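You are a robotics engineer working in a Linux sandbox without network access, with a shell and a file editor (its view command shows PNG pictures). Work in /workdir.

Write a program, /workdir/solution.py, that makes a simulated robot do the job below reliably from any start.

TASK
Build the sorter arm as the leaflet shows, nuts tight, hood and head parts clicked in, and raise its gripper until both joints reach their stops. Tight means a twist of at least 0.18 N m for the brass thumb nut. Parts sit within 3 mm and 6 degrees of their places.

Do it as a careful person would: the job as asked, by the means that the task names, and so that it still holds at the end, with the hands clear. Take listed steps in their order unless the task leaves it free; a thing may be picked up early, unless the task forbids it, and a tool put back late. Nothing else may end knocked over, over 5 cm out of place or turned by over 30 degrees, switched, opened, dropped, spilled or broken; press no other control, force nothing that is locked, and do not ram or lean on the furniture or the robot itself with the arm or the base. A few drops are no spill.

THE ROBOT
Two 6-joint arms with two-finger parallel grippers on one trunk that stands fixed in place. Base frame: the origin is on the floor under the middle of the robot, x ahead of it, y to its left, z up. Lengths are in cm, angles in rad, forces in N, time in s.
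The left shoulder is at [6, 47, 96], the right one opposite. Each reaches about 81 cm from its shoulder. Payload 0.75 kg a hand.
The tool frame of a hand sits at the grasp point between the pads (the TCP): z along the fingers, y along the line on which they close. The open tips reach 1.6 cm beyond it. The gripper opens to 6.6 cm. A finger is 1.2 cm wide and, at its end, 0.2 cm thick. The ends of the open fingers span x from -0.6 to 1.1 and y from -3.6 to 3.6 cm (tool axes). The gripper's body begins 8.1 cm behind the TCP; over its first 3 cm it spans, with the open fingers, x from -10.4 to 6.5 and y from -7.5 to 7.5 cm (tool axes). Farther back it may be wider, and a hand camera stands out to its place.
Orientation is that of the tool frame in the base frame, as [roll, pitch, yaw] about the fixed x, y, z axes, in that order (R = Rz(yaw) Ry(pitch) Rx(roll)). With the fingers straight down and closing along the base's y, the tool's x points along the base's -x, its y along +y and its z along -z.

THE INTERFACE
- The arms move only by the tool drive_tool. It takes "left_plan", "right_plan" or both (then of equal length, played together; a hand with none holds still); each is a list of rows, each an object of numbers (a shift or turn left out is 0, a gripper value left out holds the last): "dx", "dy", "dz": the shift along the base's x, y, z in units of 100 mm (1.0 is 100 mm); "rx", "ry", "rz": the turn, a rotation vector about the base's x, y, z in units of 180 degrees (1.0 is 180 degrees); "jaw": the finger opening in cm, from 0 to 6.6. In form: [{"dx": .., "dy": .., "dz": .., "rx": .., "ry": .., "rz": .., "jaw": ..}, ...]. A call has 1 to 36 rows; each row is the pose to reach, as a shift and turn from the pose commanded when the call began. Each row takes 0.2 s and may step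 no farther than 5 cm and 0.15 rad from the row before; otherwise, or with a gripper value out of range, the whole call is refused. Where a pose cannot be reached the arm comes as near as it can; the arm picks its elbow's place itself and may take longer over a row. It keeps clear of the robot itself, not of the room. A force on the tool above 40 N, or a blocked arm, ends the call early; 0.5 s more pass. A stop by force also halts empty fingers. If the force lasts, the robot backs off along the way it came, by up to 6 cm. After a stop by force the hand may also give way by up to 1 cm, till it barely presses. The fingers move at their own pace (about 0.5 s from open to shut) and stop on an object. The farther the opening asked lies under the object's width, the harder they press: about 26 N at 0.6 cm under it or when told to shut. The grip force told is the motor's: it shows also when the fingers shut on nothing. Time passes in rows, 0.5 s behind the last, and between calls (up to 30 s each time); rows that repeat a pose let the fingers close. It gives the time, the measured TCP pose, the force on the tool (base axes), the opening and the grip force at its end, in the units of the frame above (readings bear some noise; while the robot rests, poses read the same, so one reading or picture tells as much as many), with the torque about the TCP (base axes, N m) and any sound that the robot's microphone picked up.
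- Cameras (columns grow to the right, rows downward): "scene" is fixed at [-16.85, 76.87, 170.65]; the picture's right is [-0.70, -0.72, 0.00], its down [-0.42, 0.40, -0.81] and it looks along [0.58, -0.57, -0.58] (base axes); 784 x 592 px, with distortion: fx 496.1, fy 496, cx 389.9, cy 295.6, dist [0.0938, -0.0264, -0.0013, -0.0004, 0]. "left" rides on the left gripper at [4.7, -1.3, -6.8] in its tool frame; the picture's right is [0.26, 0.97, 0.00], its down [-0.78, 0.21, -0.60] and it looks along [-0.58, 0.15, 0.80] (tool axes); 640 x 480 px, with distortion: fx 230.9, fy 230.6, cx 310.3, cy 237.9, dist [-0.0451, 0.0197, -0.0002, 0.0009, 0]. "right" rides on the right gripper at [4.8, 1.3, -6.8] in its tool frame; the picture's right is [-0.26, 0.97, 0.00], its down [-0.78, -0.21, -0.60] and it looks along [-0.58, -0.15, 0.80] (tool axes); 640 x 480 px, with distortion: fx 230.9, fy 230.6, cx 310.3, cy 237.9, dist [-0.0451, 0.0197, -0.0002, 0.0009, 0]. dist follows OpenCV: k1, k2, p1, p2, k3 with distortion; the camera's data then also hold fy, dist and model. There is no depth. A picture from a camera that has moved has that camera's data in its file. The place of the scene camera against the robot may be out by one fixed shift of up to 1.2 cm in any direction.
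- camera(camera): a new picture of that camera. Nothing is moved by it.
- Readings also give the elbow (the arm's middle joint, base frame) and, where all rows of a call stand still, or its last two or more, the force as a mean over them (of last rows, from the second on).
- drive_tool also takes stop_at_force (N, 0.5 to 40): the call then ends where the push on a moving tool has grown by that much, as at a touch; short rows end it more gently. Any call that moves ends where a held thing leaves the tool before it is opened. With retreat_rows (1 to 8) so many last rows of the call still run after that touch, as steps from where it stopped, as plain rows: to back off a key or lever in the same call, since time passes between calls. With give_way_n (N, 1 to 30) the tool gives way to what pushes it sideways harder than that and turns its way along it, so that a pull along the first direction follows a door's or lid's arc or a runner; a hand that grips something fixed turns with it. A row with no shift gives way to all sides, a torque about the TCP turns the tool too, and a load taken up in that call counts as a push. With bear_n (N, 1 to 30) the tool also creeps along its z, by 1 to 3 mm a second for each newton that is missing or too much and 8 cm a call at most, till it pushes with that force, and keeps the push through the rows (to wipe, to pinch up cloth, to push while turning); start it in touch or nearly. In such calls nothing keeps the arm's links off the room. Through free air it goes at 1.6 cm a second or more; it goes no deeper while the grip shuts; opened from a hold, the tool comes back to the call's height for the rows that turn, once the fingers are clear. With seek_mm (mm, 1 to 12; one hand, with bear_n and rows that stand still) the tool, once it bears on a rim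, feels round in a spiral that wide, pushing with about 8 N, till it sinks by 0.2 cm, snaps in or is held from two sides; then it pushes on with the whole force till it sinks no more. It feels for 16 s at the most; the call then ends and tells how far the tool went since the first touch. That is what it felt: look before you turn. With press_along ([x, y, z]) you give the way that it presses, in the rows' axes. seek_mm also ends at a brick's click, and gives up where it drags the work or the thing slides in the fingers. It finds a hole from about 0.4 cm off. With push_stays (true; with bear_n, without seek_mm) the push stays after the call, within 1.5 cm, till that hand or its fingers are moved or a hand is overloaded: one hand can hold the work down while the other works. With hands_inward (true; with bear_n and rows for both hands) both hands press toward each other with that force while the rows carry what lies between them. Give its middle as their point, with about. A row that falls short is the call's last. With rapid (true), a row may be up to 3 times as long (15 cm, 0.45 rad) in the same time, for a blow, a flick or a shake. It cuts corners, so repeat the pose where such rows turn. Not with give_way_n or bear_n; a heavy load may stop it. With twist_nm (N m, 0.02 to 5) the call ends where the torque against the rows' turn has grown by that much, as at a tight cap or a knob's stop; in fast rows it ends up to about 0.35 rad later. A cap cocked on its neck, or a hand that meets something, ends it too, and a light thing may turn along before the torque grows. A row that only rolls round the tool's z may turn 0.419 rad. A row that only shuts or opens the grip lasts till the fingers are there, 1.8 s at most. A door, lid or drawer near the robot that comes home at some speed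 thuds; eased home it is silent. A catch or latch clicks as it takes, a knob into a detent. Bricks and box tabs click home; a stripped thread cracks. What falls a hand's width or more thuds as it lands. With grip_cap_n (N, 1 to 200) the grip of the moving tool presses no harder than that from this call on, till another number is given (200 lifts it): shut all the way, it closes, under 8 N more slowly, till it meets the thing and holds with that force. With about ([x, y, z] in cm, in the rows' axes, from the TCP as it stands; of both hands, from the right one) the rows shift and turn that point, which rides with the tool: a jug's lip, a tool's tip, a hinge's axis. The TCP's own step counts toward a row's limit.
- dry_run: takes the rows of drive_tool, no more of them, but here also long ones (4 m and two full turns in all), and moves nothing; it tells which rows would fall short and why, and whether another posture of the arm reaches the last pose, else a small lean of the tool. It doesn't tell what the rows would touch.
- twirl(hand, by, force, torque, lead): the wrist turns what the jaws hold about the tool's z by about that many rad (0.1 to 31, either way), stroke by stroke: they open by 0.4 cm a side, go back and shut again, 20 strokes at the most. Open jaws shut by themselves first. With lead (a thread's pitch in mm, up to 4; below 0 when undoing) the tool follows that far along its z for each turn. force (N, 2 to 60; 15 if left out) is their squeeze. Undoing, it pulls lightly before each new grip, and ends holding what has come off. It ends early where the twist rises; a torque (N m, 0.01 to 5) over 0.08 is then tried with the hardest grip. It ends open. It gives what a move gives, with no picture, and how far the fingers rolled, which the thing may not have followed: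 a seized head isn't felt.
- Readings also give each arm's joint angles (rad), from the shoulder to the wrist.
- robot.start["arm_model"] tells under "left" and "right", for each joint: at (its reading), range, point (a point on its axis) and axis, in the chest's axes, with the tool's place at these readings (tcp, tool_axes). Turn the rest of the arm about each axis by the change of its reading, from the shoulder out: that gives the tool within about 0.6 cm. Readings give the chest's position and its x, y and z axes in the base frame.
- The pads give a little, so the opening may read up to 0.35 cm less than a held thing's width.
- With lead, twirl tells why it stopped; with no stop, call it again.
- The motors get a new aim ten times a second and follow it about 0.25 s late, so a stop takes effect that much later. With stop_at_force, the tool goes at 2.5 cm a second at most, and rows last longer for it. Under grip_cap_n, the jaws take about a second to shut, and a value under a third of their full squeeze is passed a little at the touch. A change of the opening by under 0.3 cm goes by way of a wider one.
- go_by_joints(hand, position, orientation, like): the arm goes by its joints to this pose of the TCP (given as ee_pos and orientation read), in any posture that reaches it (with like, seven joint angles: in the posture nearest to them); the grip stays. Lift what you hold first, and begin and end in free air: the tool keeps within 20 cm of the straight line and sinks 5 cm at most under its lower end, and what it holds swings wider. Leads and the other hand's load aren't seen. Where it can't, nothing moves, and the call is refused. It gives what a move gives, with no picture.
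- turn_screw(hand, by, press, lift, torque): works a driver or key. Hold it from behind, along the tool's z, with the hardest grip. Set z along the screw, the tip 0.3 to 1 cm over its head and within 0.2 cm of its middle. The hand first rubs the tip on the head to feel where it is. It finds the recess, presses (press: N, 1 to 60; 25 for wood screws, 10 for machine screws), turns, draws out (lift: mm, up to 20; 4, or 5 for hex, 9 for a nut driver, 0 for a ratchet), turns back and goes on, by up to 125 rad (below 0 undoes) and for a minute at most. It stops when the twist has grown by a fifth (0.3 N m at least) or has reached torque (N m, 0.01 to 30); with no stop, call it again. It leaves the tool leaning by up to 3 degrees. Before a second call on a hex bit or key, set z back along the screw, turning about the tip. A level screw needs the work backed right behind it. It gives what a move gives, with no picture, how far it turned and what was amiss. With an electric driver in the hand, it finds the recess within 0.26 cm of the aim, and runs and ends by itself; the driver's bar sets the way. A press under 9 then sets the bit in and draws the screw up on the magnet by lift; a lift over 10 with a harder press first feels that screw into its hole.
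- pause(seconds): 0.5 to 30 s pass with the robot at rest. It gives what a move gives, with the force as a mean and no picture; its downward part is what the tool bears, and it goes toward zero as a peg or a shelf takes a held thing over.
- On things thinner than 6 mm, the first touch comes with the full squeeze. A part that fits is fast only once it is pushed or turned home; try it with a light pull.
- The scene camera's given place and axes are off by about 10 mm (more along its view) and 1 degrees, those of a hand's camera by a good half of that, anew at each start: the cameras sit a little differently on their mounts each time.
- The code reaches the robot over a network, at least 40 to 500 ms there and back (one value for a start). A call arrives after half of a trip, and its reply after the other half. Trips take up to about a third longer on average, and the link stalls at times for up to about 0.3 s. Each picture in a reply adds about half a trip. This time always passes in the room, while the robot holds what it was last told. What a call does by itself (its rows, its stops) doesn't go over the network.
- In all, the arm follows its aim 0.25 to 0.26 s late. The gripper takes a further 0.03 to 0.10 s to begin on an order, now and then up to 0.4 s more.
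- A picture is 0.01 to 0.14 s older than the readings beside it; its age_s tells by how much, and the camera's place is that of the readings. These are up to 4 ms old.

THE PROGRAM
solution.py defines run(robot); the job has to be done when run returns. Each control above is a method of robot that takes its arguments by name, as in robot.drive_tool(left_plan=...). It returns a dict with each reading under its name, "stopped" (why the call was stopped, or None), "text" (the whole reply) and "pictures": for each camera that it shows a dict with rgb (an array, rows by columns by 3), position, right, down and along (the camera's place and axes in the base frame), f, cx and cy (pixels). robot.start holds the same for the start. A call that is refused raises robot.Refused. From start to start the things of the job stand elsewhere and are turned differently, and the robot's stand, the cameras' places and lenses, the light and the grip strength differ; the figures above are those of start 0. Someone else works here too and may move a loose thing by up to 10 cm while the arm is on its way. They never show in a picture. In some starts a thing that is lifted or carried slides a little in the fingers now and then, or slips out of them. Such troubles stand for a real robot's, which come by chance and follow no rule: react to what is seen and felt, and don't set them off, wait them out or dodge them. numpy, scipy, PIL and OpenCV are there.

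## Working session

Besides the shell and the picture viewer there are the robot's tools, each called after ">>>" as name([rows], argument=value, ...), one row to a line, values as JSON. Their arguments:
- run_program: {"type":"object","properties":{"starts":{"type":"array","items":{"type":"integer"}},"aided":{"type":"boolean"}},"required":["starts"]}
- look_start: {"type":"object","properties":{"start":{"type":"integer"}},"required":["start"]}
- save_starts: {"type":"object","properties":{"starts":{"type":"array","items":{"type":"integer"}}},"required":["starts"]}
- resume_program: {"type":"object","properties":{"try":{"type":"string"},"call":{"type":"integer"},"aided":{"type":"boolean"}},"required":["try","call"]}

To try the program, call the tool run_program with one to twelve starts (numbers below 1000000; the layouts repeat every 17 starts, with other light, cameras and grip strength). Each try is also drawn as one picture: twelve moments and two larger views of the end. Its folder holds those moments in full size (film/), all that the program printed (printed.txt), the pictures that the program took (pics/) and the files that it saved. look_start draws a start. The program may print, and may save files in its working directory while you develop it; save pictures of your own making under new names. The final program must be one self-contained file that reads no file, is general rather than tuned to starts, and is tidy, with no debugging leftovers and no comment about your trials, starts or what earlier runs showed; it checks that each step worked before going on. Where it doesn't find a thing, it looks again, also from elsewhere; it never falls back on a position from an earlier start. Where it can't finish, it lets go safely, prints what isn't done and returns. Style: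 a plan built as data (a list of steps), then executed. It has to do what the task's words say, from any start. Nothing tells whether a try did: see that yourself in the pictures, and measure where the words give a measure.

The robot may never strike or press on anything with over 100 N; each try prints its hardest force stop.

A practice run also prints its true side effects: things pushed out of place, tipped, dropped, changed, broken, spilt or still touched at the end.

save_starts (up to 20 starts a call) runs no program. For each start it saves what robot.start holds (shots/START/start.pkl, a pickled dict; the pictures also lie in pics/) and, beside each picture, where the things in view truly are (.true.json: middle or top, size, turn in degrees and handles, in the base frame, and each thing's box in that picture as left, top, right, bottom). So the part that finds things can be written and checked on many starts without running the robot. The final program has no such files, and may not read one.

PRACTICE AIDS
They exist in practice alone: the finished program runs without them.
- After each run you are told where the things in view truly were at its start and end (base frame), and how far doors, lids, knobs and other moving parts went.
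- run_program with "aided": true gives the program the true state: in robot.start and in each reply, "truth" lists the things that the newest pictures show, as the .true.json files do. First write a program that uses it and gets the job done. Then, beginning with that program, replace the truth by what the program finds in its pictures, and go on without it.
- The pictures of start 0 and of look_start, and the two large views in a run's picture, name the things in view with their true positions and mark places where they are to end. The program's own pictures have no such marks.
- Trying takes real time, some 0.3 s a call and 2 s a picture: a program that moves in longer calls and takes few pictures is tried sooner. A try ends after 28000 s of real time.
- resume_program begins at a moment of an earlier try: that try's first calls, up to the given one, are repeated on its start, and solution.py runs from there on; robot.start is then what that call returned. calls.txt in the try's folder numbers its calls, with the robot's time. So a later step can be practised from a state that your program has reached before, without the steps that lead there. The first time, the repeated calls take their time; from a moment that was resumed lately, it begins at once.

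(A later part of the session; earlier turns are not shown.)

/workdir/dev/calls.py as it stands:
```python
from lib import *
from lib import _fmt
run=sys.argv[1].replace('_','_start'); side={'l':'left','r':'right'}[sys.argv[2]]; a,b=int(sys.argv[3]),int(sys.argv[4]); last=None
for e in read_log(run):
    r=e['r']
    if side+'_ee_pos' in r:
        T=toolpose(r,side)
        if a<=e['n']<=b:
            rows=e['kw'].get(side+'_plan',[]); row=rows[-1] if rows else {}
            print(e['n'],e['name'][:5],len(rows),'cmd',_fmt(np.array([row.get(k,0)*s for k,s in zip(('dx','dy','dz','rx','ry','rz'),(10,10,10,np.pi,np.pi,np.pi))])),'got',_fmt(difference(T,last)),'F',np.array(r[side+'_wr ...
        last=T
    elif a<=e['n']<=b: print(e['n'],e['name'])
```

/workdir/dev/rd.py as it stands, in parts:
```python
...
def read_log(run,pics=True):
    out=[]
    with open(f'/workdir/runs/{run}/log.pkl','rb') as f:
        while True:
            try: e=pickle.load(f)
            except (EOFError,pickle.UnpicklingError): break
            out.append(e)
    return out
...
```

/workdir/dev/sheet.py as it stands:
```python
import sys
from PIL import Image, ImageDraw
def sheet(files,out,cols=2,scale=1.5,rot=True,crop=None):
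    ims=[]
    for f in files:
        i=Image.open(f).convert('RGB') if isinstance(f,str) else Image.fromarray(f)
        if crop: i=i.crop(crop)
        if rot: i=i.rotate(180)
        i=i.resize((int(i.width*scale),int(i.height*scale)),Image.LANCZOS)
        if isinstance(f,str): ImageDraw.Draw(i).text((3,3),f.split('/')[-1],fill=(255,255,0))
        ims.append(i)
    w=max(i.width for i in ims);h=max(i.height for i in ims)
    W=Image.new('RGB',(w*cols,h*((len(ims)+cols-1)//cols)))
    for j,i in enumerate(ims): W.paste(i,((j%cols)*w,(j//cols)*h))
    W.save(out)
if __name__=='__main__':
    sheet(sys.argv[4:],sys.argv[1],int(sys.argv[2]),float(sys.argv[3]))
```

```bash
cd /workdir; grep -n "lift" runs/022_start102/notes.txt | head -3; awk '$1>=860' runs/022_start102/notes.txt | cut -c1-200 | head -120
```

```text
410:881 lift left [0.97 0.03 -0.26] -1
419:893 lift left [0.97 0.03 -0.26] -1
428:904 lift left [0.96 0.03 -0.26] -1
860   push 0.80 [-9.00 -16.70 7.20] [0.4 -0.9 -2.0|0.4 -0.2 -0.2]
861   push 1.20 [-11.20 -17.80 11.70] [0.5 -0.8 -2.1|0.8 -0.2 -0.1]
862   push 1.60 [-14.40 -19.70 15.50] [1.1 -0.4 -2.3|0.9 -0.4 -0.3]
863   push 2.00 [-16.50 -23.50 16.80] [1.3 -0.3 -2.4|1.0 -0.4 -0.1]
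864   push 2.40 [-14.90 -22.80 19.50] [2.2 0.5 -2.4|1.3 -0.9 -0.1]
865   push 2.80 [-17.20 -24.70 21.30] [2.6 1.0 -2.8|1.6 -1.1 -0.0]
866   push 3.20 [-17.10 -22.30 22.40] [2.4 2.9 -4.5|2.0 -1.4 0.1]
868    !  heard=pop
870  done 0.87 [-0.7 0.9 1.9|0.1 0.0 0.2] T[-1.8 0.6 1.0|t0 0.0]
870 MARK 20 step
870 press claw right 19.96
875    !  heard=snap
875   push 0.40 [-2.30 -1.40 9.90] [0.6 1.4 3.8|0.2 -0.6 0.3]
876 press wrist camera right 29.85
880    !  heard=snap
880   push 0.40 [-1.40 -1.00 10.80] [2.3 -0.2 2.7|0.4 -0.4 -0.1]
881 MARK 21 step
881 lift left [0.97 0.03 -0.26] -1
884  head 0.62 111.83 [0.00 0.00] [3.69 -17.58 7.74] sort [51.9, 11.3, 81.4] fore -0.0 uppe -0.0
886  head 0.63 125.89 [0.00 0.63] [3.76 -17.52 7.56] sort [51.9, 11.3, 81.4] fore -0.0 uppe -0.0
886 MARK 21 side
888    ! stopped in row 17 (left hand): the arm was blocked; the commanded pose is now the measured one
890  head 0.71 175.24 [0.00 0.63] [3.74 -17.53 7.53] sort [51.9, 11.3, 81.4] fore 0.0 uppe 0.0
892  head 0.61 117.70 [0.00 0.63] [3.80 -17.51 7.57] sort [51.9, 11.3, 81.4] fore 0.0 uppe 0.0
892 TROUBLE arm raised to its stops the head is not seen at the top
892 MARK 21 trouble
893 lift left [0.97 0.03 -0.26] -1
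895  head 0.61 115.87 [0.00 0.63] [3.76 -17.52 7.59] sort [51.9, 11.3, 81.4] fore 0.0 uppe 0.0
897  head 0.67 138.50 [0.00 0.63] [3.80 -17.53 7.59] sort [51.9, 11.3, 81.4] fore 0.0 uppe 0.0
897 MARK 21 side
899    ! stopped in row 17 (left hand): the arm was blocked; the commanded pose is now the measured one
901  head 0.68 170.01 [0.00 0.63] [3.77 -17.47 7.50] sort [51.9, 11.3, 81.4] fore 0.0 uppe 0.2
903  head 0.60 116.31 [0.00 0.63] [3.83 -17.43 7.56] sort [51.9, 11.3, 81.4] fore 0.0 uppe 0.2
903 TROUBLE arm raised to its stops the head is not seen at the top
903 MARK 21 trouble
904 lift left [0.96 0.03 -0.26] -1
906  head 0.63 117.04 [0.00 0.63] [3.76 -17.46 7.58] sort [51.9, 11.3, 81.4] fore 0.0 uppe 0.2
908  head 0.62 129.42 [0.00 0.63] [3.80 -17.47 7.58] sort [51.9, 11.3, 81.4] fore 0.0 uppe 0.2
908 MARK 21 side
910    ! stopped in row 17 (left hand): the arm was blocked; the commanded pose is now the measured one
912  head 0.69 171.49 [0.00 0.63] [3.79 -17.44 7.50] sort [51.9, 11.3, 81.4] fore 0.1 uppe 0.2
914  head 0.66 128.74 [0.00 0.63] [3.82 -17.42 7.57] sort [51.9, 11.3, 81.4] fore 0.1 uppe 0.2
914 TROUBLE arm raised to its stops the head is not seen at the top
914 MARK 21 trouble
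915 lift left [0.96 0.03 -0.26] -1
917  head 0.62 117.77 [0.00 0.63] [3.77 -17.44 7.59] sort [51.9, 11.3, 81.4] fore 0.1 uppe 0.2
919  head 0.61 125.42 [0.00 0.63] [3.77 -17.44 7.59] sort [51.9, 11.3, 81.4] fore 0.1 uppe 0.2
919 MARK 21 side
921    ! stopped in row 17 (left hand): the arm was blocked; the commanded pose is now the measured one
923  head 0.69 171.37 [0.00 0.63] [3.78 -17.44 7.50] sort [51.9, 11.3, 81.4] fore 0.1 uppe 0.2
925  head 0.68 133.95 [0.00 0.63] [3.81 -17.42 7.57] sort [51.9, 11.3, 81.4] fore 0.1 uppe 0.2
925 TROUBLE arm raised to its stops the head is not seen at the top
925 MARK 21 trouble
926 lift left [0.96 0.03 -0.26] -1
928  head 0.67 127.58 [0.00 0.63] [3.78 -17.42 7.57] sort [51.9, 11.3, 81.4] fore 0.1 uppe 0.2
930  head 0.63 131.01 [0.00 0.63] [3.78 -17.45 7.60] sort [51.9, 11.3, 81.4] fore 0.1 uppe 0.2
930 MARK 21 side
932    ! stopped in row 17 (left hand): the arm was blocked; the commanded pose is now the measured one
934  head 0.64 156.80 [0.00 0.63] [3.79 -17.38 7.47] sort [51.9, 11.3, 81.4] fore 0.1 uppe 0.4
936  head 0.62 121.71 [0.00 0.63] [3.83 -17.37 7.54] sort [51.9, 11.3, 81.4] fore 0.1 uppe 0.4
936 TROUBLE arm raised to its stops the head is not seen at the top
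936 MARK 21 trouble
937 lift left [0.96 0.03 -0.26] -1
939  head 0.62 118.86 [0.75 0.00] [3.77 -17.37 7.54] sort [51.9, 11.3, 81.4] fore 0.1 uppe 0.4
941  head 0.64 133.95 [0.75 0.00] [3.76 -17.35 7.54] sort [51.9, 11.3, 81.4] fore 0.1 uppe 0.4
941 MARK 21 side
943    ! stopped in row 18 (left hand): the arm was blocked; the commanded pose is now the measured one
945  head 0.71 172.46 [0.75 0.00] [3.77 -17.30 7.47] sort [51.9, 11.3, 81.4] fore 0.1 uppe 0.5
947  head 0.66 124.16 [0.75 0.00] [3.81 -17.26 7.52] sort [51.9, 11.3, 81.4] fore 0.1 uppe 0.5
947 TROUBLE arm raised to its stops the head is not seen at the top
947 MARK 21 trouble
948 lift left [0.96 0.03 -0.26] -1
950  head 0.68 127.42 [0.75 0.00] [3.77 -17.33 7.55] sort [51.9, 11.3, 81.4] fore 0.1 uppe 0.5
952  head 0.61 124.75 [0.75 0.00] [3.76 -17.31 7.53] sort [51.9, 11.3, 81.4] fore 0.1 uppe 0.5
952 MARK 21 side
954    ! stopped in row 18 (left hand): the arm was blocked; the commanded pose is now the measured one
956  head 0.70 169.81 [0.75 0.63] [3.76 -17.26 7.43] sort [51.9, 11.3, 81.4] fore 0.1 uppe 0.6
958  head 0.60 116.08 [0.75 0.63] [3.80 -17.22 7.47] sort [51.9, 11.3, 81.4] fore 0.1 uppe 0.6
958 TROUBLE arm raised to its stops the head is not seen at the top
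958 MARK 21 trouble
959 lift left [0.97 0.03 -0.26] -1
961  head 0.59 114.11 [0.75 0.63] [3.79 -17.26 7.48] sort [51.9, 11.3, 81.4] fore 0.1 uppe 0.6
963  head 0.65 133.83 [0.75 0.63] [3.80 -17.26 7.48] sort [51.9, 11.3, 81.4] fore 0.1 uppe 0.6
963 MARK 21 side
965    ! stopped in row 17 (left hand): the arm was blocked; the commanded pose is now the measured one
967  head 0.66 164.07 [0.00 1.25] [3.80 -17.28 7.45] sort [51.9, 11.3, 81.4] fore 0.1 uppe 0.6
969  head 0.58 113.25 [0.00 1.25] [3.86 -17.24 7.47] sort [51.9, 11.3, 81.4] fore 0.1 uppe 0.6
969 TROUBLE arm raised to its stops the head is not seen at the top
969 MARK 21 trouble
969 GAVE UP arm raised to its stops
```

```bash
cd /workdir/dev; python calls.py 022_102 l 882 892; awk '$1>=850 && $1<=896' ../runs/022_start106/notes.txt | cut -c1-220; python calls.py 022_106 l 858 875;  awk '$1>=585' ../runs/022_start101/notes.txt | cut -c1-200
```

```text
882 drive 0 cmd [0.0 0.0 0.0|0.0 0.0 0.0] got [0.0 0.0 0.0|0.0 0.0 0.0] F [-0.6 -0.1  0.5] g 0.0  
883 drive 35 cmd [223.7 -340.0 -162.5|88.4 -31.8 -112.4] got [223.0 -336.0 -166.9|87.5 -30.4 -113.9] F [-2.2  3.4  1. ] g 4.98  
884 camera
885 drive 9 cmd [28.9 -2.3 -4.5|-0.3 -0.5 -0.1] got [28.0 -2.8 -6.7|-0.3 -0.3 0.1] F [-2.5  2.6  1.7] g 4.98  
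886 camera
887 drive 6 cmd [39.0 1.6 -8.4|-0.4 -0.2 -0.0] got [39.3 2.1 -8.6|-0.7 -0.0 0.1] F [-2.9  3.5  1.1] g 4.98  
888 drive 26 cmd [-0.8 31.3 131.5|-52.7 -2.9 13.7] got [0.2 0.8 1.2|-21.5 1.8 8.0] F [-1.7  2.4 -0.5] g 4.98  stopped in row 17 (left hand): the arm was blocked; the commanded pose is now the measured one
889 go_by 0 cmd [0.0 0.0 0.0|0.0 0.0 0.0] got [0.1 -0.2 0.3|0.0 0.0 -0.1] F [ 0.4 -1.2 -0.3] g 4.98 {'hand': 'left', 'position': [54.3888665724909, 5.905344440695987, 89.5650179991188], 'like': [0.963, 0.855, 0.0, 1.306, -1.552, 0.953, -0.012], 'orientation': [1.9306868458510975, -0.4470332901814775, 1.4816148926408677]} 
890 camera
891 drive 18 cmd [-70.0 -3.3 21.0|21.3 -2.3 -7.4] got [-68.7 -5.2 17.0|21.3 -2.2 -8.3] F [ 1.6 -4.6 -2.2] g 4.98  
892 camera
852  at 0.94 [-0.1 -0.8 -0.8|0.3 0.1 -0.2]
852  turn 0.94 0.51 135.78 17.45
855  held 0.94 [0.1 0.0 0.4|0.5 -1.0 0.6] 0.01
855 MARK 19 held
857   see 0.74 0.93 [-1.2 -1.5 21.0|0.6 -0.0 0.3] T[-3.3 -1.0 21.0|t2 0.0] F-0
859   see 0.73 0.89 [-0.2 0.5 14.1|-0.0 -0.4 -0.0] T[-2.3 1.0 14.0|t2 0.0] F1
861   touch 0.74 0.89 [0.1 0.5 4.0|0.1 -0.4 -0.0] T[-2.3 1.0 3.0|t2 0.0] F8
863   see 0.73 0.91 [-0.4 0.7 12.5|-0.1 0.2 -0.1] T[-2.3 1.0 12.0|t1 0.0] F0
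865    !  heard=snap
866   touch 0.73 0.77 [0.5 0.1 1.3|-0.0 -0.3 -0.0] T[-1.3 0.0 0.0|t1 0.0] F5
870  done 0.79 [0.9 -0.3 2.3|0.1 0.0 0.1] T[-1.3 0.0 0.0|t0 0.0]
870 MARK 20 step
870 MARK 21 step
870 lift left [0.97 -0.00 -0.26] -1
872    !  // left hand out of reach, approached as far as the arm can: row 31 (row 31: the arm would meet the robot's body; short by 0.4 cm and 0.017 rad)
873 TROUBLE arm raised to its stops the left arm fell short
873 MARK 21 trouble
874 lift left [0.97 -0.00 -0.26] -1
876  head 0.64 113.90 [0.00 0.00] [3.69 -17.54 7.73] sort [41.5, 6.1, 81.4] fore 0.0 uppe -0.0
878  head 0.55 109.13 [0.00 0.00] [3.70 -17.57 7.75] sort [41.5, 6.1, 81.4] fore 0.0 uppe -0.0
878 MARK 21 side
880    ! stopped in row 18 (left hand): the arm was blocked; the commanded pose is now the measured one
882  head 0.68 186.03 [0.00 0.63] [3.74 -17.43 7.52] sort [41.5, 6.1, 81.4] fore 0.0 uppe 0.2
884  head 0.60 108.72 [0.00 0.00] [3.69 -17.52 7.70] sort [41.5, 6.1, 81.4] fore 0.0 uppe 0.2
884 TROUBLE arm raised to its stops the head is not seen at the top
884 MARK 21 trouble
885 lift left [0.96 -0.00 -0.26] -1
887  head 0.62 107.83 [0.00 0.00] [3.70 -17.49 7.74] sort [41.5, 6.1, 81.4] fore 0.0 uppe 0.2
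889  head 0.58 115.15 [0.00 0.00] [3.71 -17.51 7.73] sort [41.5, 6.1, 81.4] fore 0.0 uppe 0.2
889 MARK 21 side
891    ! stopped in row 18 (left hand): the arm was blocked; the commanded pose is now the measured one
893  head 0.71 196.57 [0.75 0.00] [3.77 -17.29 7.47] sort [41.5, 6.1, 81.4] fore 0.1 uppe 0.5
895  head 0.65 119.05 [0.75 0.00] [3.72 -17.37 7.67] sort [41.5, 6.1, 81.4] fore 0.1 uppe 0.5
895 TROUBLE arm raised to its stops the head is not seen at the top
895 MARK 21 trouble
896 lift left [0.96 -0.00 -0.26] -1
858 drive 0 cmd [0.0 0.0 0.0|0.0 0.0 0.0] got [0.0 0.0 0.0|0.0 0.0 0.0] F [ 0.  -0.3 -0.1] g 0.0  
859 camera
860 drive 0 cmd [0.0 0.0 0.0|0.0 0.0 0.0] got [0.0 0.0 0.0|0.0 0.0 0.0] F [ 0.4  0.  -0.1] g 0.0  
861 camera
862 drive 0 cmd [0.0 0.0 0.0|0.0 0.0 0.0] got [0.0 0.0 0.0|0.0 0.0 0.0] F [ 0.8 -0.4 -0.2] g 0.0  
863 camera
864 drive 0 cmd [0.0 0.0 0.0|0.0 0.0 0.0] got [0.0 0.0 0.0|0.0 0.0 0.0] F [-0.8 -0.3  0.6] g 0.0  
865 drive 0 cmd [0.0 0.0 0.0|0.0 0.0 0.0] got [0.0 0.0 0.0|0.0 0.0 0.0] F [-1.  -0.7  0.6] g 0.0  
866 camera
867 go_by 0 cmd [0.0 0.0 0.0|0.0 0.0 0.0] got [0.1 0.0 0.3|0.0 0.0 0.0] F [0.7 0.1 0.8] g 0.0 {'hand': 'right', 'position': [42.803737943882666, -9.555481442739573, 88.81637230624767], 'like': [0.803, 0.677, 0.0, 1.171, -0.028, 1.304, -0.826], 'orientation': [-3.1073751877319937, -0.005838375376906235, -1.506368227977382]} 
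868 drive 0 cmd [0.0 0.0 0.0|0.0 0.0 0.0] got [0.0 0.0 0.0|0.0 0.0 0.0] F [-0.6 -0.3 -0.5] g 0.0 {'grip_cap_n': 200} 
869 drive 0 cmd [0.0 0.0 0.0|0.0 0.0 0.0] got [0.0 0.0 0.0|0.0 0.0 0.0] F [-0.1 -0.6  0.5] g 0.0  
870 camera
871 drive 0 cmd [0.0 0.0 0.0|0.0 0.0 0.0] got [0.0 0.0 0.0|0.0 0.0 0.0] F [ 0.3 -0.6  0.2] g 0.0  
872 drive 35 cmd [100.4 -419.2 -156.1|90.9 -31.8 -113.5] got [55.7 -348.4 -159.1|89.2 -31.2 -114.5] F [0.3 2.6 0.6] g 4.96  
873 go_by 0 cmd [0.0 0.0 0.0|0.0 0.0 0.0] got [0.0 -0.3 0.1|-0.1 -0.0 -0.1] F [-0.7  0.4 -0.5] g 4.96 {'hand': 'left', 'position': [31.664667648764173, 5.479417056598303, 91.08969440304128], 'like': [1.421, 0.59, 0.0, 1.84, -1.548, 1.281, -0.075], 'orientation': [1.9253900055509168, -0.8552709613754725, 1.272741169979823]} 
874 camera
875 drive 7 cmd [44.2 -68.9 -2.1|1.1 -0.8 -0.7] got [43.3 -67.8 0.2|1.0 -0.7 -0.1] F [-0.6  3.8  1.7] g 4.96  
585    !  head pan, tilt=[0.037, 1.063]
586  at 0.91 [-0.5 -0.3 -1.3|0.8 -0.1 0.8]
586  turn 0.91 0.42 114.53 1.52
587    !  head pan, tilt=[0.037, 1.063]
588    !  head pan, tilt=[0.037, 1.063]
589  held 0.95 [-0.1 0.1 0.3|0.9 0.1 0.4] 0.01
589 MARK 19 held
590    !  head pan, tilt=[0.037, 1.063]
591   see 0.74 0.86 [1.2 -1.6 21.6|-0.2 -0.1 0.2] T[-0.1 -0.2 21.0|t1 1.0] F0
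592    !  head pan, tilt=[0.037, 1.063]
593   see 0.74 0.85 [-0.6 -0.1 13.6|-0.2 0.0 -0.3] T[-2.1 0.8 13.0|t1 0.0] F1
594    !  head pan, tilt=[0.037, 1.063]
595    !  head pan, tilt=[0.037, 1.063] heard=snap
596   touch 0.74 0.79 [0.3 -0.3 0.9|-0.4 -0.3 -0.5] T[-1.1 0.8 0.0|t1 0.0] F7
597    !  head pan, tilt=[0.037, 1.063]
598    !  head pan, tilt=[0.037, 1.063]
599    !  head pan, tilt=[0.037, 1.063]
600  done 0.83 [0.3 -0.3 1.5|0.1 -0.0 -0.3] T[-1.1 0.8 0.0|t0 0.0]
600 MARK 20 step
600 MARK 21 step
600 lift left [0.97 0.02 -0.26] -1
601    !  head pan, tilt=[0.037, 1.063]
602    !  head pan, tilt=[0.037, 1.063]
603  head 0.61 99.58 [0.00 0.00] [3.72 -17.59 7.75] sort [36.1, 6.2, 81.4] fore -0.0 uppe -0.0
604    !  head pan, tilt=[0.037, 1.063]
605  head 0.66 121.38 [0.00 0.00] [3.71 -17.57 7.69] sort [36.1, 6.2, 81.4] fore -0.0 uppe -0.0
605 MARK 21 side
606    !  head pan, tilt=[0.037, 1.063]
607    ! stopped in row 18 (left hand): the arm was blocked; the commanded pose is now the measured one head pan, tilt=[0.037, 1.063]
608    !  head pan, tilt=[0.037, 1.063]
609  head 0.76 184.57 [3.00 0.00] [3.68 -16.45 7.21] sort [36.1, 6.2, 81.4] fore 0.1 uppe 2.7
610    !  head pan, tilt=[0.037, 1.063]
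611  head 0.62 102.13 [2.25 0.63] [3.73 -16.51 7.37] sort [36.1, 6.2, 81.4] fore 0.1 uppe 2.7
611 TROUBLE arm raised to its stops the head is not seen at the top
611 MARK 21 trouble
612 lift left [0.97 0.02 -0.26] -1
613    !  head pan, tilt=[0.037, 1.063]
614  head 0.63 103.43 [2.25 0.63] [3.74 -16.52 7.37] sort [36.1, 6.2, 81.4] fore 0.1 uppe 2.7
615    !  head pan, tilt=[0.037, 1.063]
616  head 0.62 116.88 [2.25 0.63] [3.75 -16.49 7.29] sort [36.1, 6.2, 81.4] fore 0.1 uppe 2.7
616 MARK 21 side
617    !  head pan, tilt=[0.037, 1.063]
618    !  head pan, tilt=[0.037, 1.063]
619    !  head pan, tilt=[0.037, 1.063]
620  over 0.40 [0.50 -2.90 -7.50] [-3.4 -0.0 -12.5|-1.1 1.7 0.1] sort [36.1, 6.2, 81.4] fore 16.0 uppe 29.5
621    !  head pan, tilt=[0.037, 1.063]
622  over 0.80 [1.40 -4.00 -9.40] [-3.9 -0.1 -9.7|-1.1 1.6 0.1] sort [36.1, 6.2, 81.4] fore 17.3 uppe 29.9
623    !  head pan, tilt=[0.037, 1.063]
624  over 1.20 [3.50 -10.00 -8.90] [-4.7 -1.0 -4.6|-1.0 1.1 -0.0] sort [36.1, 6.2, 81.4] fore 20.7 uppe 30.0
625    !  head pan, tilt=[0.037, 1.063]
626  over 1.60 [1.70 -8.20 -7.90] [-5.9 -2.2 1.6|-0.9 0.4 -0.1] sort [36.1, 6.2, 81.4] fore 25.0 uppe 30.0
627    !  head pan, tilt=[0.037, 1.063]
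628  over 2.00 [3.20 -9.70 -9.80] [-6.4 -2.5 1.7|-0.9 0.4 -0.1] sort [36.1, 6.2, 81.4] fore 25.0 uppe 30.0
629    !  head pan, tilt=[0.037, 1.063]
630  over 2.40 [4.50 -10.00 -10.90] [-8.2 -3.5 1.9|-1.2 0.4 -0.3] sort [36.1, 6.2, 81.4] fore 25.0 uppe 30.0
631    !  head pan, tilt=[0.037, 1.063]
632  over 2.80 [4.20 -11.10 -11.60] [-8.8 -3.9 2.0|-1.3 0.5 -0.3] sort [36.1, 6.2, 81.4] fore 25.0 uppe 30.0
633    !  head pan, tilt=[0.037, 1.063]
634  over 3.20 [3.00 -11.60 -11.50] [-9.8 -4.6 1.6|-1.4 0.8 -0.4] sort [36.1, 6.2, 81.4] fore 25.0 uppe 30.0
635    !  head pan, tilt=[0.037, 1.063]
636  over 3.60 [3.20 -13.00 -11.10] [-10.3 -5.0 1.3|-1.5 1.6 -0.6] sort [36.1, 6.2, 81.4] fore 25.0 uppe 30.0
637    !  head pan, tilt=[0.037, 1.063]
638  over 4.00 [4.20 -14.50 -9.70] [-11.6 -5.3 1.0|-1.5 2.5 -0.8] sort [36.1, 6.2, 81.4] fore 25.0 uppe 30.0
639    !  head pan, tilt=[0.037, 1.063]
640  over 4.40 [3.90 -15.40 -9.90] [-12.1 -5.4 0.7|-1.6 3.1 -0.8] sort [36.1, 6.2, 81.4] fore 25.0 uppe 30.0
641    !  head pan, tilt=[0.037, 1.063]
642  over 4.80 [3.50 -14.90 -8.90] [-14.1 -5.0 0.1|-1.7 3.8 -0.9] sort [36.1, 6.2, 81.4] fore 25.0 uppe 30.0
643    !  head pan, tilt=[0.037, 1.063]
644  head 0.41 73.97 [30.00 25.00] [0.07 0.12 -0.21] sort [36.1, 6.2, 81.4] fore 25.0 uppe 30.0
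644 MARK 22 step
645    !  head pan, tilt=[0.037, 1.063]
645 MARK 23 step
645 FINISHED
```

```bash
cd /workdir/dev; python show.py 640 022_102:886:full 890:full 022_101:609:full 616:full; ls ../runs/022_start102 ../runs/022_start102/film; sed -n '886,892p' ../runs/022_start102/calls.txt | cut -c1-300; python - <<'E'
from lib import *
for e in read_log('022_start102'):
    if e['n']==888:
        print(e['r']['text']); 
        for r in e['kw']['left_plan']: print({k:round(v*(100 if k[0]=='d' else 180),1) for k,v in r.items()})
E
```

```text
../runs/022_start102:
calls.txt
ck
film
film.png
fits.pkl
log.pkl
notes.txt
pics
printed.txt
solution.py

../runs/022_start102/film:
00_0s.png
01_70s.png
02_113s.png
03_191s.png
04_297s.png
05_474s.png
06_658s.png
07_905s.png
08_1120s.png
09_1380s.png
10_1617s.png
11_1892s.png
886 1731.7 s camera
887 1734.3 s drive_tool
888 1738.6 s drive_tool
889 1739.7 s go_by_joints
890 1740.1 s camera
891 1745.0 s drive_tool
892 1745.5 s camera
t: 1738.6
left_ee_pos: [54.18, 6.3, 87.82]
left_orientation: [1.957, -0.471, 1.472]
left_wrist_force: [-1.7, 2.4, -0.5]
left_torque: [-0.02, 0.02, 0.0]
left_finger_gap: 4.98
left_gripper_force: 0.0
left_joint angles: [0.963, 0.855, 0.0, 1.306, -1.552, 0.953, -0.012]
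left_elbow: [21.39, 25.3, 110.77]
right_ee_pos: [25.0, -39.68, 106.28]
right_orientation: [3.085, -0.035, 3.103]
right_wrist_force: [-0.4, 0.9, -0.5]
right_torque: [-0.02, 0.03, 0.0]
right_finger_gap: 0.02
right_gripper_force: 25.8
right_joint angles: [0.304, -0.508, 0.0, 2.042, 0.065, 1.621, 0.346]
right_elbow: [-3.01, -49.78, 125.43]
left joints allow a turn about the tool's z of: [2.967, -2.967]
chest position: [-0.01, -0.01, 96.0]
chest axes: [[1.0, 0.0, 0.0], [0.0, 1.0, 0.0], [0.0, 0.0, 1.0]]
stops so far: 1
stopped in row 17 (left hand): the arm was blocked; the commanded pose is now the measured one
{'dx': -0.4, 'dy': -4.1, 'dz': 2.3, 'rx': -0.1, 'ry': 0.0, 'rz': -0.1}
{'dx': -0.7, 'dy': -8.0, 'dz': 4.4, 'rx': -0.1, 'ry': 0.1, 'rz': -0.2}
{'dx': 0.6, 'dy': -13.9, 'dz': 9.3, 'rx': -0.2, 'ry': 0.2, 'rz': -0.3}
{'dx': 0.9, 'dy': -14.3, 'dz': 16.9, 'rx': -1.9, 'ry': -0.2, 'rz': 0.1}
{'dx': 1.2, 'dy': -14.6, 'dz': 24.5, 'rx': -3.7, 'ry': -0.5, 'rz': 0.5}
{'dx': 1.4, 'dy': -14.8, 'dz': 32.1, 'rx': -5.4, 'ry': -0.8, 'rz': 0.8}
{'dx': 1.5, 'dy': -15.0, 'dz': 39.8, 'rx': -7.2, 'ry': -1.1, 'rz': 1.2}
{'dx': 0.9, 'dy': -13.4, 'dz': 43.2, 'rx': -9.5, 'ry': -1.0, 'rz': 1.9}
{'dx': 0.1, 'dy': -11.8, 'dz': 46.6, 'rx': -11.8, 'ry': -0.9, 'rz': 2.5}
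{'dx': 1.0, 'dy': -9.8, 'dz': 52.2, 'rx': -14.4, 'ry': -1.1, 'rz': 3.4}
{'dx': 1.9, 'dy': -7.7, 'dz': 57.8, 'rx': -17.0, 'ry': -1.2, 'rz': 4.2}
{'dx': 1.8, 'dy': -6.2, 'dz': 63.4, 'rx': -19.6, 'ry': -1.3, 'rz': 4.9}
{'dx': 1.7, 'dy': -4.7, 'dz': 69.0, 'rx': -22.2, 'ry': -1.4, 'rz': 5.5}
{'dx': 1.6, 'dy': -2.9, 'dz': 74.6, 'rx': -24.8, 'ry': -1.5, 'rz': 6.2}
{'dx': 1.4, 'dy': -0.9, 'dz': 80.1, 'rx': -27.3, 'ry': -1.7, 'rz': 6.9}
{'dx': 1.2, 'dy': 1.4, 'dz': 85.6, 'rx': -29.9, 'ry': -1.8, 'rz': 7.6}
{'dx': 1.1, 'dy': 3.8, 'dz': 91.0, 'rx': -32.4, 'ry': -1.9, 'rz': 8.2}
{'dx': 0.9, 'dy': 6.6, 'dz': 96.4, 'rx': -35.0, 'ry': -2.0, 'rz': 8.9}
{'dx': 0.7, 'dy': 9.4, 'dz': 101.7, 'rx': -37.5, 'ry': -2.1, 'rz': 9.6}
{'dx': 0.5, 'dy': 12.6, 'dz': 106.9, 'rx': -40.0, 'ry': -2.3, 'rz': 10.3}
{'dx': 0.2, 'dy': 15.8, 'dz': 112.0, 'rx': -42.6, 'ry': -2.4, 'rz': 11.0}
{'dx': 0.0, 'dy': 19.5, 'dz': 117.0, 'rx': -45.1, 'ry': -2.5, 'rz': 11.6}
{'dx': -0.2, 'dy': 23.2, 'dz': 122.0, 'rx': -47.6, 'ry': -2.6, 'rz': 12.3}
{'dx': -0.5, 'dy': 27.2, 'dz': 126.7, 'rx': -50.2, 'ry': -2.7, 'rz': 13.0}
{'dx': -0.8, 'dy': 31.3, 'dz': 131.5, 'rx': -52.7, 'ry': -2.9, 'rz': 13.7}
{'dx': -0.8, 'dy': 31.3, 'dz': 131.5, 'rx': -52.7, 'ry': -2.9, 'rz': 13.7}
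```

View /workdir/v/a.png

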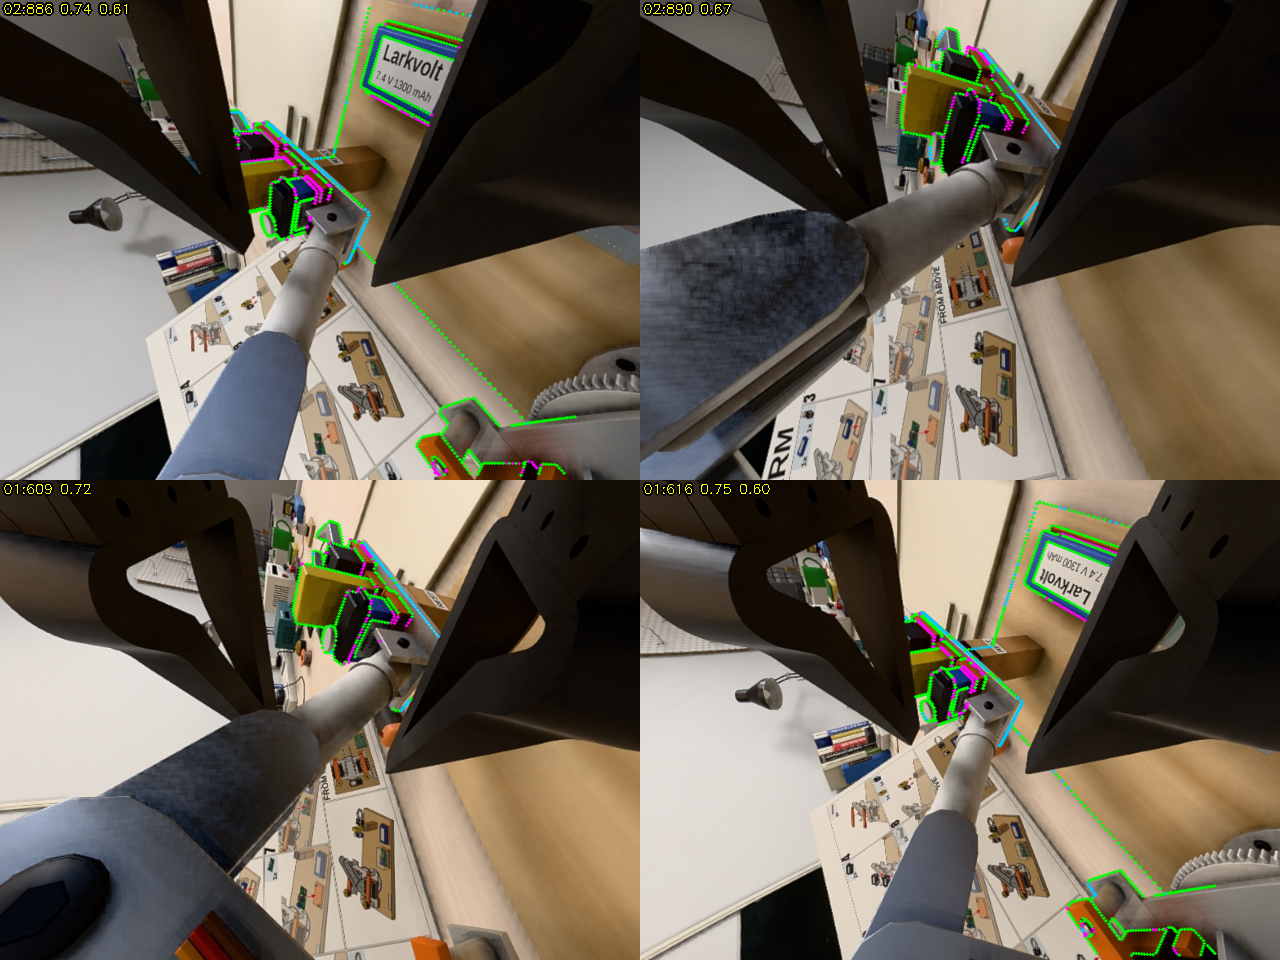

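```bash
cd /workdir; cat dev/body1.py; grep -h "robot's body" runs/*/notes.txt | cut -c1-220 | head; python - <<'E'
import cv2
im=cv2.imread('runs/022_start106/film/11_'+[f for f in __import__('os').listdir('runs/022_start106/film') if f.startswith('11')][0][3:]); print(im.shape); cv2.imwrite('v/a.png',im)
E
```

```text
from lib import *
ims=[]
for run in ('007_start16',):
  for e,s,p,last in shots_of(read_log(run)):
    if e['tag']!='cross': continue
    pic=Picture(p,(0.11,0.16)); TL=toolpose(last,'left'); C=campose(p); F=inv(C)@TL
    # rectify on the vertical plane through the left tool, facing the camera
    n=np.array([0,1.,0]); U,V=np.meshgrid(np.linspace(-16,16,640),np.linspace(-24,4,560))
    P=TL[:3,3]+U.reshape(-1,1)*[1,0,0]+V.reshape(-1,1)*[0,0,-1]
    im=sample(pic.rgb,pic.pixels(ideal_of(apply(inv(C),P))).reshape(560,640,2)); im=(255*(im/255)**0.45).astype('u1')
    im[::40,::4]=(255,0,0); im[::4,::40]=(255,0,0)
    ims.append(label(im,f'cam {(inv(TL)@C)[:3,3].round(0)}'))
grid([ims[i] for i in (0,2,4,1,3,5)],'../v/a.png',3)
872    !  // left hand out of reach, approached as far as the arm can: row 31 (row 31: the arm would meet the robot's body; short by 0.4 cm and 0.017 rad)
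(400, 640, 3)
```

View /workdir/v/a.png

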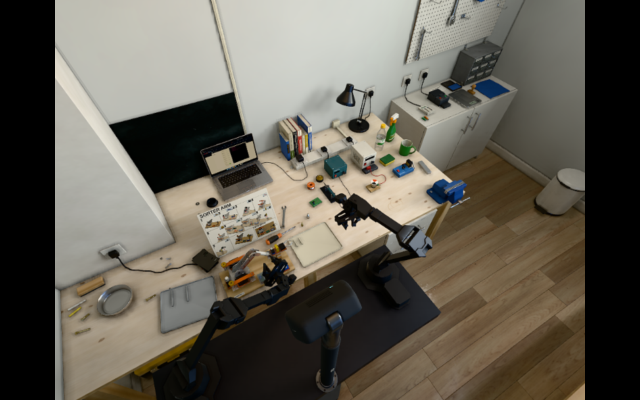

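```bash
cd /workdir/dev; awk '$1>=610 && $1<=860' ../runs/022_start102/notes.txt | grep -v " turn" | cut -c1-150 | head -125
```

```text
612  done 0.75 [0.1 0.2 0.4|0.1 -0.1 -0.3] T[-1.0 1.0 0.0|t0 0.0]
612 MARK 16 step
612 MARK 17 step
612 wrist camera right 180/30 2.92 
620  at 0.78 [-0.5 0.0 -0.5|0.3 -0.4 0.2]
623  held 0.92 [0.3 -0.0 0.5|-0.2 3.2 0.2] -0.10
623 MARK 17 held
625   see 0.78 0.90 [1.3 1.2 22.7|0.2 -0.1 0.1] T[0.9 1.5 23.2|t6 -0.0] F1
627   see 0.78 0.90 [0.2 -0.7 13.5|-0.5 0.3 0.1] T[-0.1 0.5 13.2|t5 -0.0] F1
629   touch 0.82 0.84 [-1.1 0.1 6.7|0.2 0.2 -0.5] T[-1.1 0.5 6.2|t6 -0.0] F6
633   see 0.77 0.84 [-1.2 -0.3 12.4|0.3 1.0 0.2] T[-1.1 0.5 13.2|t6 1.0] F1
636   touch 0.78 0.90 [-1.0 2.2 5.0|0.5 0.4 -0.3] T[-1.1 2.5 6.2|t6 -0.0] F6
640   see 0.75 0.83 [-0.1 1.4 23.1|0.5 -0.8 0.1] T[-1.1 1.5 23.2|t6 -0.0] F0
644   see 0.80 0.90 [0.6 0.9 13.8|0.0 0.3 -0.0] T[0.9 1.5 13.2|t5 -0.0] F1
646   touch 0.77 0.83 [-0.0 0.9 5.5|0.5 1.4 -0.2] T[0.9 1.5 6.2|t6 -0.0] F4
650   see 0.81 0.92 [-0.3 -0.6 7.6|-0.2 -0.1 -0.9] T[-0.1 -0.5 9.2|t7 -0.0] F1
653   touch 0.76 0.84 [-1.7 0.2 7.7|0.3 -0.1 0.2] T[-1.1 0.5 9.2|t7 1.0] F2
657   see 0.77 0.77 [-2.1 -0.5 15.9|0.3 1.8 -0.1] T[-1.1 -0.5 16.2|t7 1.0] F-0
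661   see 0.75 0.86 [1.9 -1.4 8.2|-0.2 -2.3 0.1] T[0.9 -0.5 8.2|t8 1.0] F1
665   see 0.76 0.89 [0.1 0.0 12.6|0.2 0.7 -0.1] T[0.9 0.5 13.2|t6 -0.0] F1
668   touch 0.75 0.88 [-2.9 3.0 6.8|0.9 -0.1 -0.8] T[-2.1 3.5 5.2|t7 -0.0] F11
672   see 0.76 0.87 [0.4 0.5 14.5|0.1 0.1 0.6] T[0.9 1.5 13.2|t6 1.0] F0
675   touch 0.78 0.82 [-2.9 0.6 8.2|-0.1 3.5 -0.1] T[-0.1 1.5 6.2|t5 -0.0] F11
675 TROUBLE wrist camera in its place the wrist camera does not go into its place
675 MARK 17 trouble
676 MARK 17 held
678   see 0.38 0.91 [0.9 1.0 20.7|-0.4 -2.2 0.1] T[0.9 0.5 19.2|t8 -0.0] F4
682   see 0.69 0.83 [0.4 -0.2 7.8|0.0 0.4 -0.2] T[1.9 0.5 9.2|t7 -0.0] F3
686   see 0.70 0.86 [1.2 1.5 11.7|-0.2 -0.6 0.7] T[2.9 1.5 14.2|t7 -0.0] F1
689   touch 0.76 0.82 [0.2 1.0 4.9|0.7 1.3 -0.8] T[0.9 1.5 6.2|t6 -1.0] F8
692   see 0.78 0.88 [2.3 0.2 14.9|0.2 -1.4 -0.8] T[1.9 0.5 14.2|t7 -1.0] F2
696   see 0.74 0.86 [0.1 -0.8 6.5|-0.1 0.6 0.1] T[0.9 -0.5 7.2|t6 1.0] F1
700   see 0.77 0.87 [-0.2 -0.9 12.7|0.1 -0.5 -0.5] T[-0.1 -0.5 11.2|t7 -0.0] F1
702   touch 0.78 0.73 [-2.0 0.2 7.0|-0.0 0.5 -0.4] T[-1.1 0.5 6.2|t6 -0.0] F7
705   see 0.79 0.86 [0.4 1.2 15.2|0.3 -0.5 0.0] T[0.9 1.5 14.2|t6 -0.0] F1
708   touch 0.74 0.80 [-1.7 0.1 7.9|0.2 1.2 -0.1] T[-1.1 0.5 6.2|t5 -0.0] F7
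710   see 0.78 0.88 [0.1 0.2 11.4|0.1 0.5 -0.8] T[0.9 1.5 10.2|t6 -0.0] F0
712   touch 0.79 0.89 [-0.8 1.0 7.2|-0.1 0.3 0.3] T[-0.1 2.5 6.2|t6 1.0] F5
716   see 0.74 0.77 [-0.8 0.1 13.0|0.2 0.2 -0.3] T[-0.1 1.5 12.2|t6 -0.0] F1
719   touch 0.72 0.90 [-3.1 0.1 1.9|0.2 -0.3 -0.1] T[-3.1 1.5 0.2|t6 1.0] F4
723   see 0.59 0.89 [-3.3 -0.9 9.8|-0.2 0.3 0.5] T[-0.1 0.5 12.2|t6 1.0] F1
727   see 0.64 0.86 [0.0 -0.3 14.8|0.2 0.1 0.4] T[2.9 0.5 15.2|t6 1.0] F0
729   touch 0.81 0.85 [-0.9 -0.5 7.3|0.5 0.5 -0.3] T[-0.1 0.5 6.2|t6 -0.0] F6
729 TROUBLE wrist camera in its place the wrist camera does not go into its place
729 MARK 17 trouble
735 wrist camera right -0/-30 3.78 
742  at 0.77 [0.1 0.0 2.0|-0.3 -0.2 -0.3]
745  at 0.76 [1.0 0.1 2.5|0.7 -0.2 0.8]
749  at 0.74 [-0.1 1.3 1.7|-0.2 -0.2 -0.3]
752  held 0.73 [-1.4 -0.3 2.4|-0.3 3.7 -0.8] -0.07
752 MARK 17 held
754   see 0.79 0.70 [3.7 -1.0 21.2|-0.5 -0.8 0.3] T[3.9 0.0 21.0|t4 1.0] F1
756   see 0.83 0.72 [-0.0 0.3 12.1|-0.2 0.4 0.1] T[0.9 1.0 12.0|t4 1.0] F1
759    !  heard=snap
760   touch 0.82 0.52 [1.9 -0.4 -0.0|-0.4 -2.4 -0.5] T[-0.1 1.0 0.0|t3 0.0] F7
764  done 0.75 [1.1 -0.5 0.3|-0.1 0.1 -1.2] T[-1.1 1.0 0.0|t0 0.0]
764 MARK 18 step
764 MARK 19 step
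764 claw right 180/30 1.70 
771  at 0.79 [0.8 0.1 -0.5|-0.1 0.1 -0.4]
774  held 0.90 [-0.1 0.1 1.0|0.4 -0.3 0.5] 0.03
774 MARK 19 held
776   see 0.64 0.91 [1.4 -1.8 19.7|-0.3 -0.4 0.2] T[-1.3 -1.0 19.0|t0 1.0] F-1
780   see 0.66 0.89 [0.1 -0.4 14.0|0.0 0.0 -0.1] T[-2.3 1.0 13.0|t1 0.0] F1
782   touch 0.63 0.82 [-0.2 1.2 7.7|0.1 0.9 -0.2] T[-2.3 2.0 6.0|t1 0.0] F5
784   see 0.62 0.86 [0.4 0.5 11.8|-0.0 -0.3 -0.3] T[-2.3 1.0 11.0|t1 0.0] F-0
786   touch 0.61 0.81 [-0.2 1.2 7.8|0.1 0.5 0.0] T[-2.3 2.0 6.0|t1 1.0] F5
790   see 0.63 0.80 [0.6 1.2 12.1|0.3 -0.1 -0.3] T[-1.3 2.0 11.0|t1 0.0] F0
792    !  heard=snap
793   touch 0.70 0.75 [0.2 0.2 2.7|-0.2 0.3 -0.3] T[-1.3 1.0 0.0|t0 0.0] F3
797   see 0.48 0.88 [0.4 -0.7 14.3|-0.9 -1.2 -0.4] T[-1.3 0.0 12.0|t3 0.0] F1
801   see 0.58 0.87 [2.9 -0.9 8.5|-1.4 -0.1 -0.6] T[-0.3 0.0 9.0|t2 0.0] F-1
805   see 0.49 0.83 [0.3 -0.8 12.3|0.0 -0.3 -0.5] T[-1.3 0.0 10.0|t2 0.0] F1
807   touch 0.50 0.84 [0.5 0.0 11.4|0.1 0.1 -0.6] T[-1.3 1.0 8.0|t2 0.0] F3
811   see 0.49 0.86 [1.7 -0.1 13.6|-0.0 -1.0 -0.5] T[-1.3 1.0 12.0|t3 0.0] F3
815   see 0.52 0.81 [1.9 -0.0 12.9|-0.3 -1.1 -0.4] T[-1.3 1.0 12.0|t2 1.0] F3
819   see 0.59 0.81 [4.0 0.0 7.1|-1.3 -0.1 -0.5] T[-1.1 -1.2 9.0|t2 0.0] F3
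824   touch 0.65 0.84 [-0.1 0.7 2.5|0.5 1.2 -0.2] T[-1.1 0.8 0.0|t0 0.0] F6
825    !  heard=pop, pop
828   see 0.45 0.86 [-3.1 -3.7 11.1|0.2 -1.1 0.7] T[-5.2 -4.1 12.0|t1 1.0] F1
832   see 0.56 0.93 [0.8 -0.6 12.4|-0.1 1.0 0.1] T[-0.1 -1.2 10.0|t0 0.0] F-0
835   see 0.53 0.89 [0.4 0.3 12.5|-0.2 -0.8 -0.1] T[-2.1 0.8 12.0|t1 0.0] F0
838    !  heard=snap
839   touch 0.59 0.86 [-0.4 0.4 3.1|0.1 0.8 -0.5] T[-1.1 0.8 0.0|t0 0.0] F9
839 TROUBLE claw in its place the claw does not go into its place
839 MARK 19 trouble
840 MARK 19 held
842   see 0.46 0.83 [8.9 -0.3 16.2|-1.3 -4.1 -0.4] T[6.9 -0.4 18.0|t6 0.0] F1
846   see 0.56 0.84 [4.9 -0.2 7.7|-1.3 -0.1 -0.9] T[-1.1 0.8 12.0|t3 0.0] F-0
850   see 0.43 0.76 [2.4 2.8 19.7|0.1 -2.2 -0.4] T[-2.1 0.8 19.0|t4 0.0] F4
854   see 0.46 0.83 [0.8 0.3 9.7|0.3 -0.7 -0.4] T[-1.9 -1.4 12.0|t3 -1.0] F1
858   touch 0.68 0.79 [1.1 -0.3 0.9|1.0 1.4 -1.0] T[-1.9 -1.4 0.0|t0 -1.0] F5
859   push 0.40 [-11.70 -15.60 2.20] [0.3 -1.0 -1.9|0.4 -0.1 -0.4]
860   push 0.80 [-9.00 -16.70 7.20] [0.4 -0.9 -2.0|0.4 -0.2 -0.2]
```

```bash
cd /workdir/dev; python calls.py 022_102 r 624 668 | cut -c1-170; python show.py 520 022_102:620 623 627 623:r 752 756; python - <<'E'
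from lib import *
for e in read_log('022_start102'):
    if e['n'] in (620,623,625,749,752):
        print(e['n'],[ (t['centre'],t['yaw'],t.get('tilt'),t['size']) for t in e['r']['truth'] if t['name']=='wrist camera'])
E
```

```text
624 drive 23 cmd [-19.9 300.3 59.4|-1.5 2.5 -77.4] got [-13.3 299.5 77.2|-3.9 -0.4 -77.4] F [ 0.3 -0.5  0.8] g 2.46  
625 camera
626 drive 3 cmd [-0.4 0.8 -9.9|0.1 0.1 -0.3] got [-1.0 0.7 -9.6|-0.1 0.6 -0.3] F [1.  0.2 1.4] g 2.46  
627 camera
628 drive 3 cmd [0.9 -0.4 -10.9|-0.7 -0.4 -0.2] got [0.7 0.9 -7.4|0.2 -0.3 -0.4] F [-0.1 -1.8  6.3] g 2.46  
629 camera
630 drive 8 cmd [-0.5 0.4 10.3|0.5 0.3 0.3] got [-2.5 0.9 2.7|-0.5 0.3 1.0] F [-5.7 -4.2 -0.7] g 2.46  
631 drive 7 cmd [2.0 -1.2 3.3|0.1 -0.1 -0.3] got [1.7 -0.6 3.1|0.3 -0.3 -0.6] F [-3.1 -2.3  0.5] g 2.46  
632 drive 7 cmd [0.2 -0.3 0.3|-0.0 0.0 0.0] got [-0.1 0.0 1.5|0.1 -0.1 0.2] F [2.4 1.2 1.1] g 2.46  
633 camera
634 drive 2 cmd [2.3 0.9 -5.1|-0.6 -0.3 -0.4] got [1.4 -0.9 -6.9|-0.6 0.2 -0.3] F [-6.1 -3.1  0.3] g 2.46  
635 drive 3 cmd [-1.7 -1.3 -8.3|-0.4 0.4 0.2] got [1.2 1.0 -0.2|0.2 -0.3 -0.3] F [ 0.9 -0.5  5.7] g 2.46  
636 camera
637 drive 8 cmd [0.3 0.1 35.9|1.6 -1.4 0.2] got [-1.7 -0.3 14.5|-0.0 -0.0 0.7] F [6.2 4.6 0.7] g 2.46  
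638 drive 5 cmd [-0.5 -1.2 -5.8|-0.2 0.2 -0.1] got [-1.2 -2.4 -10.5|-0.3 0.5 -0.4] F [ 0.4  1.1 -2.7] g 2.46  
639 drive 5 cmd [0.5 0.9 3.1|0.0 -0.0 0.0] got [1.8 1.2 12.7|0.4 -0.5 0.0] F [2.6 0.8 0.2] g 2.46  
640 camera
641 drive 5 cmd [0.3 -3.4 -30.3|-0.1 1.8 -0.6] got [0.1 -2.0 -16.5|0.8 1.1 -0.6] F [0.3 0.2 2.6] g 2.46  
642 drive 7 cmd [-0.8 1.2 5.4|0.0 -0.4 0.2] got [0.7 -0.5 2.0|-0.4 -0.6 0.2] F [-2.3 -1.4  0.6] g 2.46  
643 drive 7 cmd [-1.4 1.6 3.7|0.2 -0.0 0.1] got [-0.9 1.3 4.8|0.2 -0.1 -0.1] F [-0.5  0.   1.2] g 2.46  
644 camera
645 drive 3 cmd [-1.7 2.0 -11.1|-0.5 -0.1 0.0] got [0.2 0.6 -7.2|0.1 -0.3 -0.2] F [-5.1 -3.4  4.3] g 2.46  
646 camera
647 drive 6 cmd [-0.0 1.7 11.7|-0.8 0.2 0.2] got [-1.3 1.4 7.0|-1.4 0.5 0.5] F [2.4 1.3 1.4] g 2.46  
648 drive 5 cmd [0.3 0.0 0.2|-0.0 -0.0 -0.1] got [0.3 0.5 -3.1|-0.3 0.3 -0.0] F [1.9 1.5 0.9] g 2.46  
649 drive 5 cmd [0.5 -0.3 2.8|0.1 -0.1 -0.1] got [0.2 -0.3 -1.1|-0.1 0.0 -0.3] F [4.5 3.2 1. ] g 2.46  
650 camera
651 drive 3 cmd [0.6 -0.2 -5.4|-0.1 -0.1 0.8] got [-1.0 0.5 0.9|0.2 -0.1 0.9] F [-1.2 -1.2 -0.5] g 2.46  
652 drive 2 cmd [0.1 0.0 -4.0|0.0 0.0 -0.0] got [0.8 0.7 -1.0|0.2 -0.4 0.0] F [2.1 1.2 1.5] g 2.46  
653 camera
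654 drive 8 cmd [-0.3 1.4 35.3|1.5 -1.5 -0.1] got [-0.5 0.9 14.6|0.6 -0.1 -0.1] F [ 6.6  5.4 -0.6] g 2.46  
655 drive 5 cmd [0.1 -1.4 -8.1|-0.2 0.2 -0.1] got [0.2 -1.3 -6.9|-0.3 -0.1 -0.1] F [7.4 5.9 0.7] g 2.46  
656 drive 5 cmd [-0.0 -0.2 -1.6|-0.1 0.2 -0.0] got [-0.4 0.7 -0.1|0.3 0.1 0.1] F [ 5.8  5.5 -0.4] g 2.46  
657 camera
658 drive 3 cmd [0.3 -0.4 -2.0|-1.6 0.1 0.3] got [1.6 -3.0 2.4|-1.5 -0.1 0.1] F [4.2 2.  0.8] g 2.46  
659 drive 3 cmd [-1.0 1.8 -4.6|-0.1 0.2 0.1] got [-0.1 2.6 0.2|0.1 0.1 0.1] F [3.5 3.7 0.7] g 2.46  
660 drive 3 cmd [-0.9 -0.4 -4.8|-0.2 0.1 0.0] got [-2.4 -1.5 -11.6|-0.7 0.5 -0.1] F [6.6 3.9 0.9] g 2.46  
661 camera
662 drive 3 cmd [3.3 -1.9 3.6|2.2 -0.1 -0.6] got [1.3 1.6 0.1|2.1 0.2 -0.2] F [7.2 4.8 0. ] g 2.46  
663 drive 5 cmd [0.2 -1.1 3.9|0.2 -0.2 -0.1] got [-0.5 -1.6 1.8|-0.1 -0.3 0.0] F [ 7.2  5.6 -0.3] g 2.46  
664 drive 5 cmd [0.5 0.2 1.9|0.2 -0.1 -0.1] got [0.7 0.3 3.5|0.3 -0.2 -0.4] F [6.9 4.7 0.9] g 2.46  
665 camera
666 drive 6 cmd [-0.6 2.7 -26.7|-1.7 1.2 -0.1] got [2.3 0.9 -6.7|-0.3 0.2 -0.2] F [-5.9 -4.6  1.9] g 2.46  
667 drive 3 cmd [-1.6 -1.3 -8.3|-0.4 0.4 0.2] got [0.3 1.0 -1.0|0.5 -0.6 0.1] F [ 3.6  2.8 11.3] g 2.46  
668 camera
620 [([53.3, -32.9, 77.6], -11.0, 0, [1.9, 2.6, 4.4])]
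623 [([53.6, -32.9, 81.9], -11.0, 0, [1.9, 2.6, 4.4])]
625 [([52.4, -2.5, 89.4], -90.0, 6, [1.9, 2.6, 4.4])]
749 [([53.8, -33.1, 77.6], -11.0, 0, [1.9, 2.6, 4.4])]
752 [([53.8, -33.0, 81.8], -11.0, 1, [1.9, 2.6, 4.4])]
```

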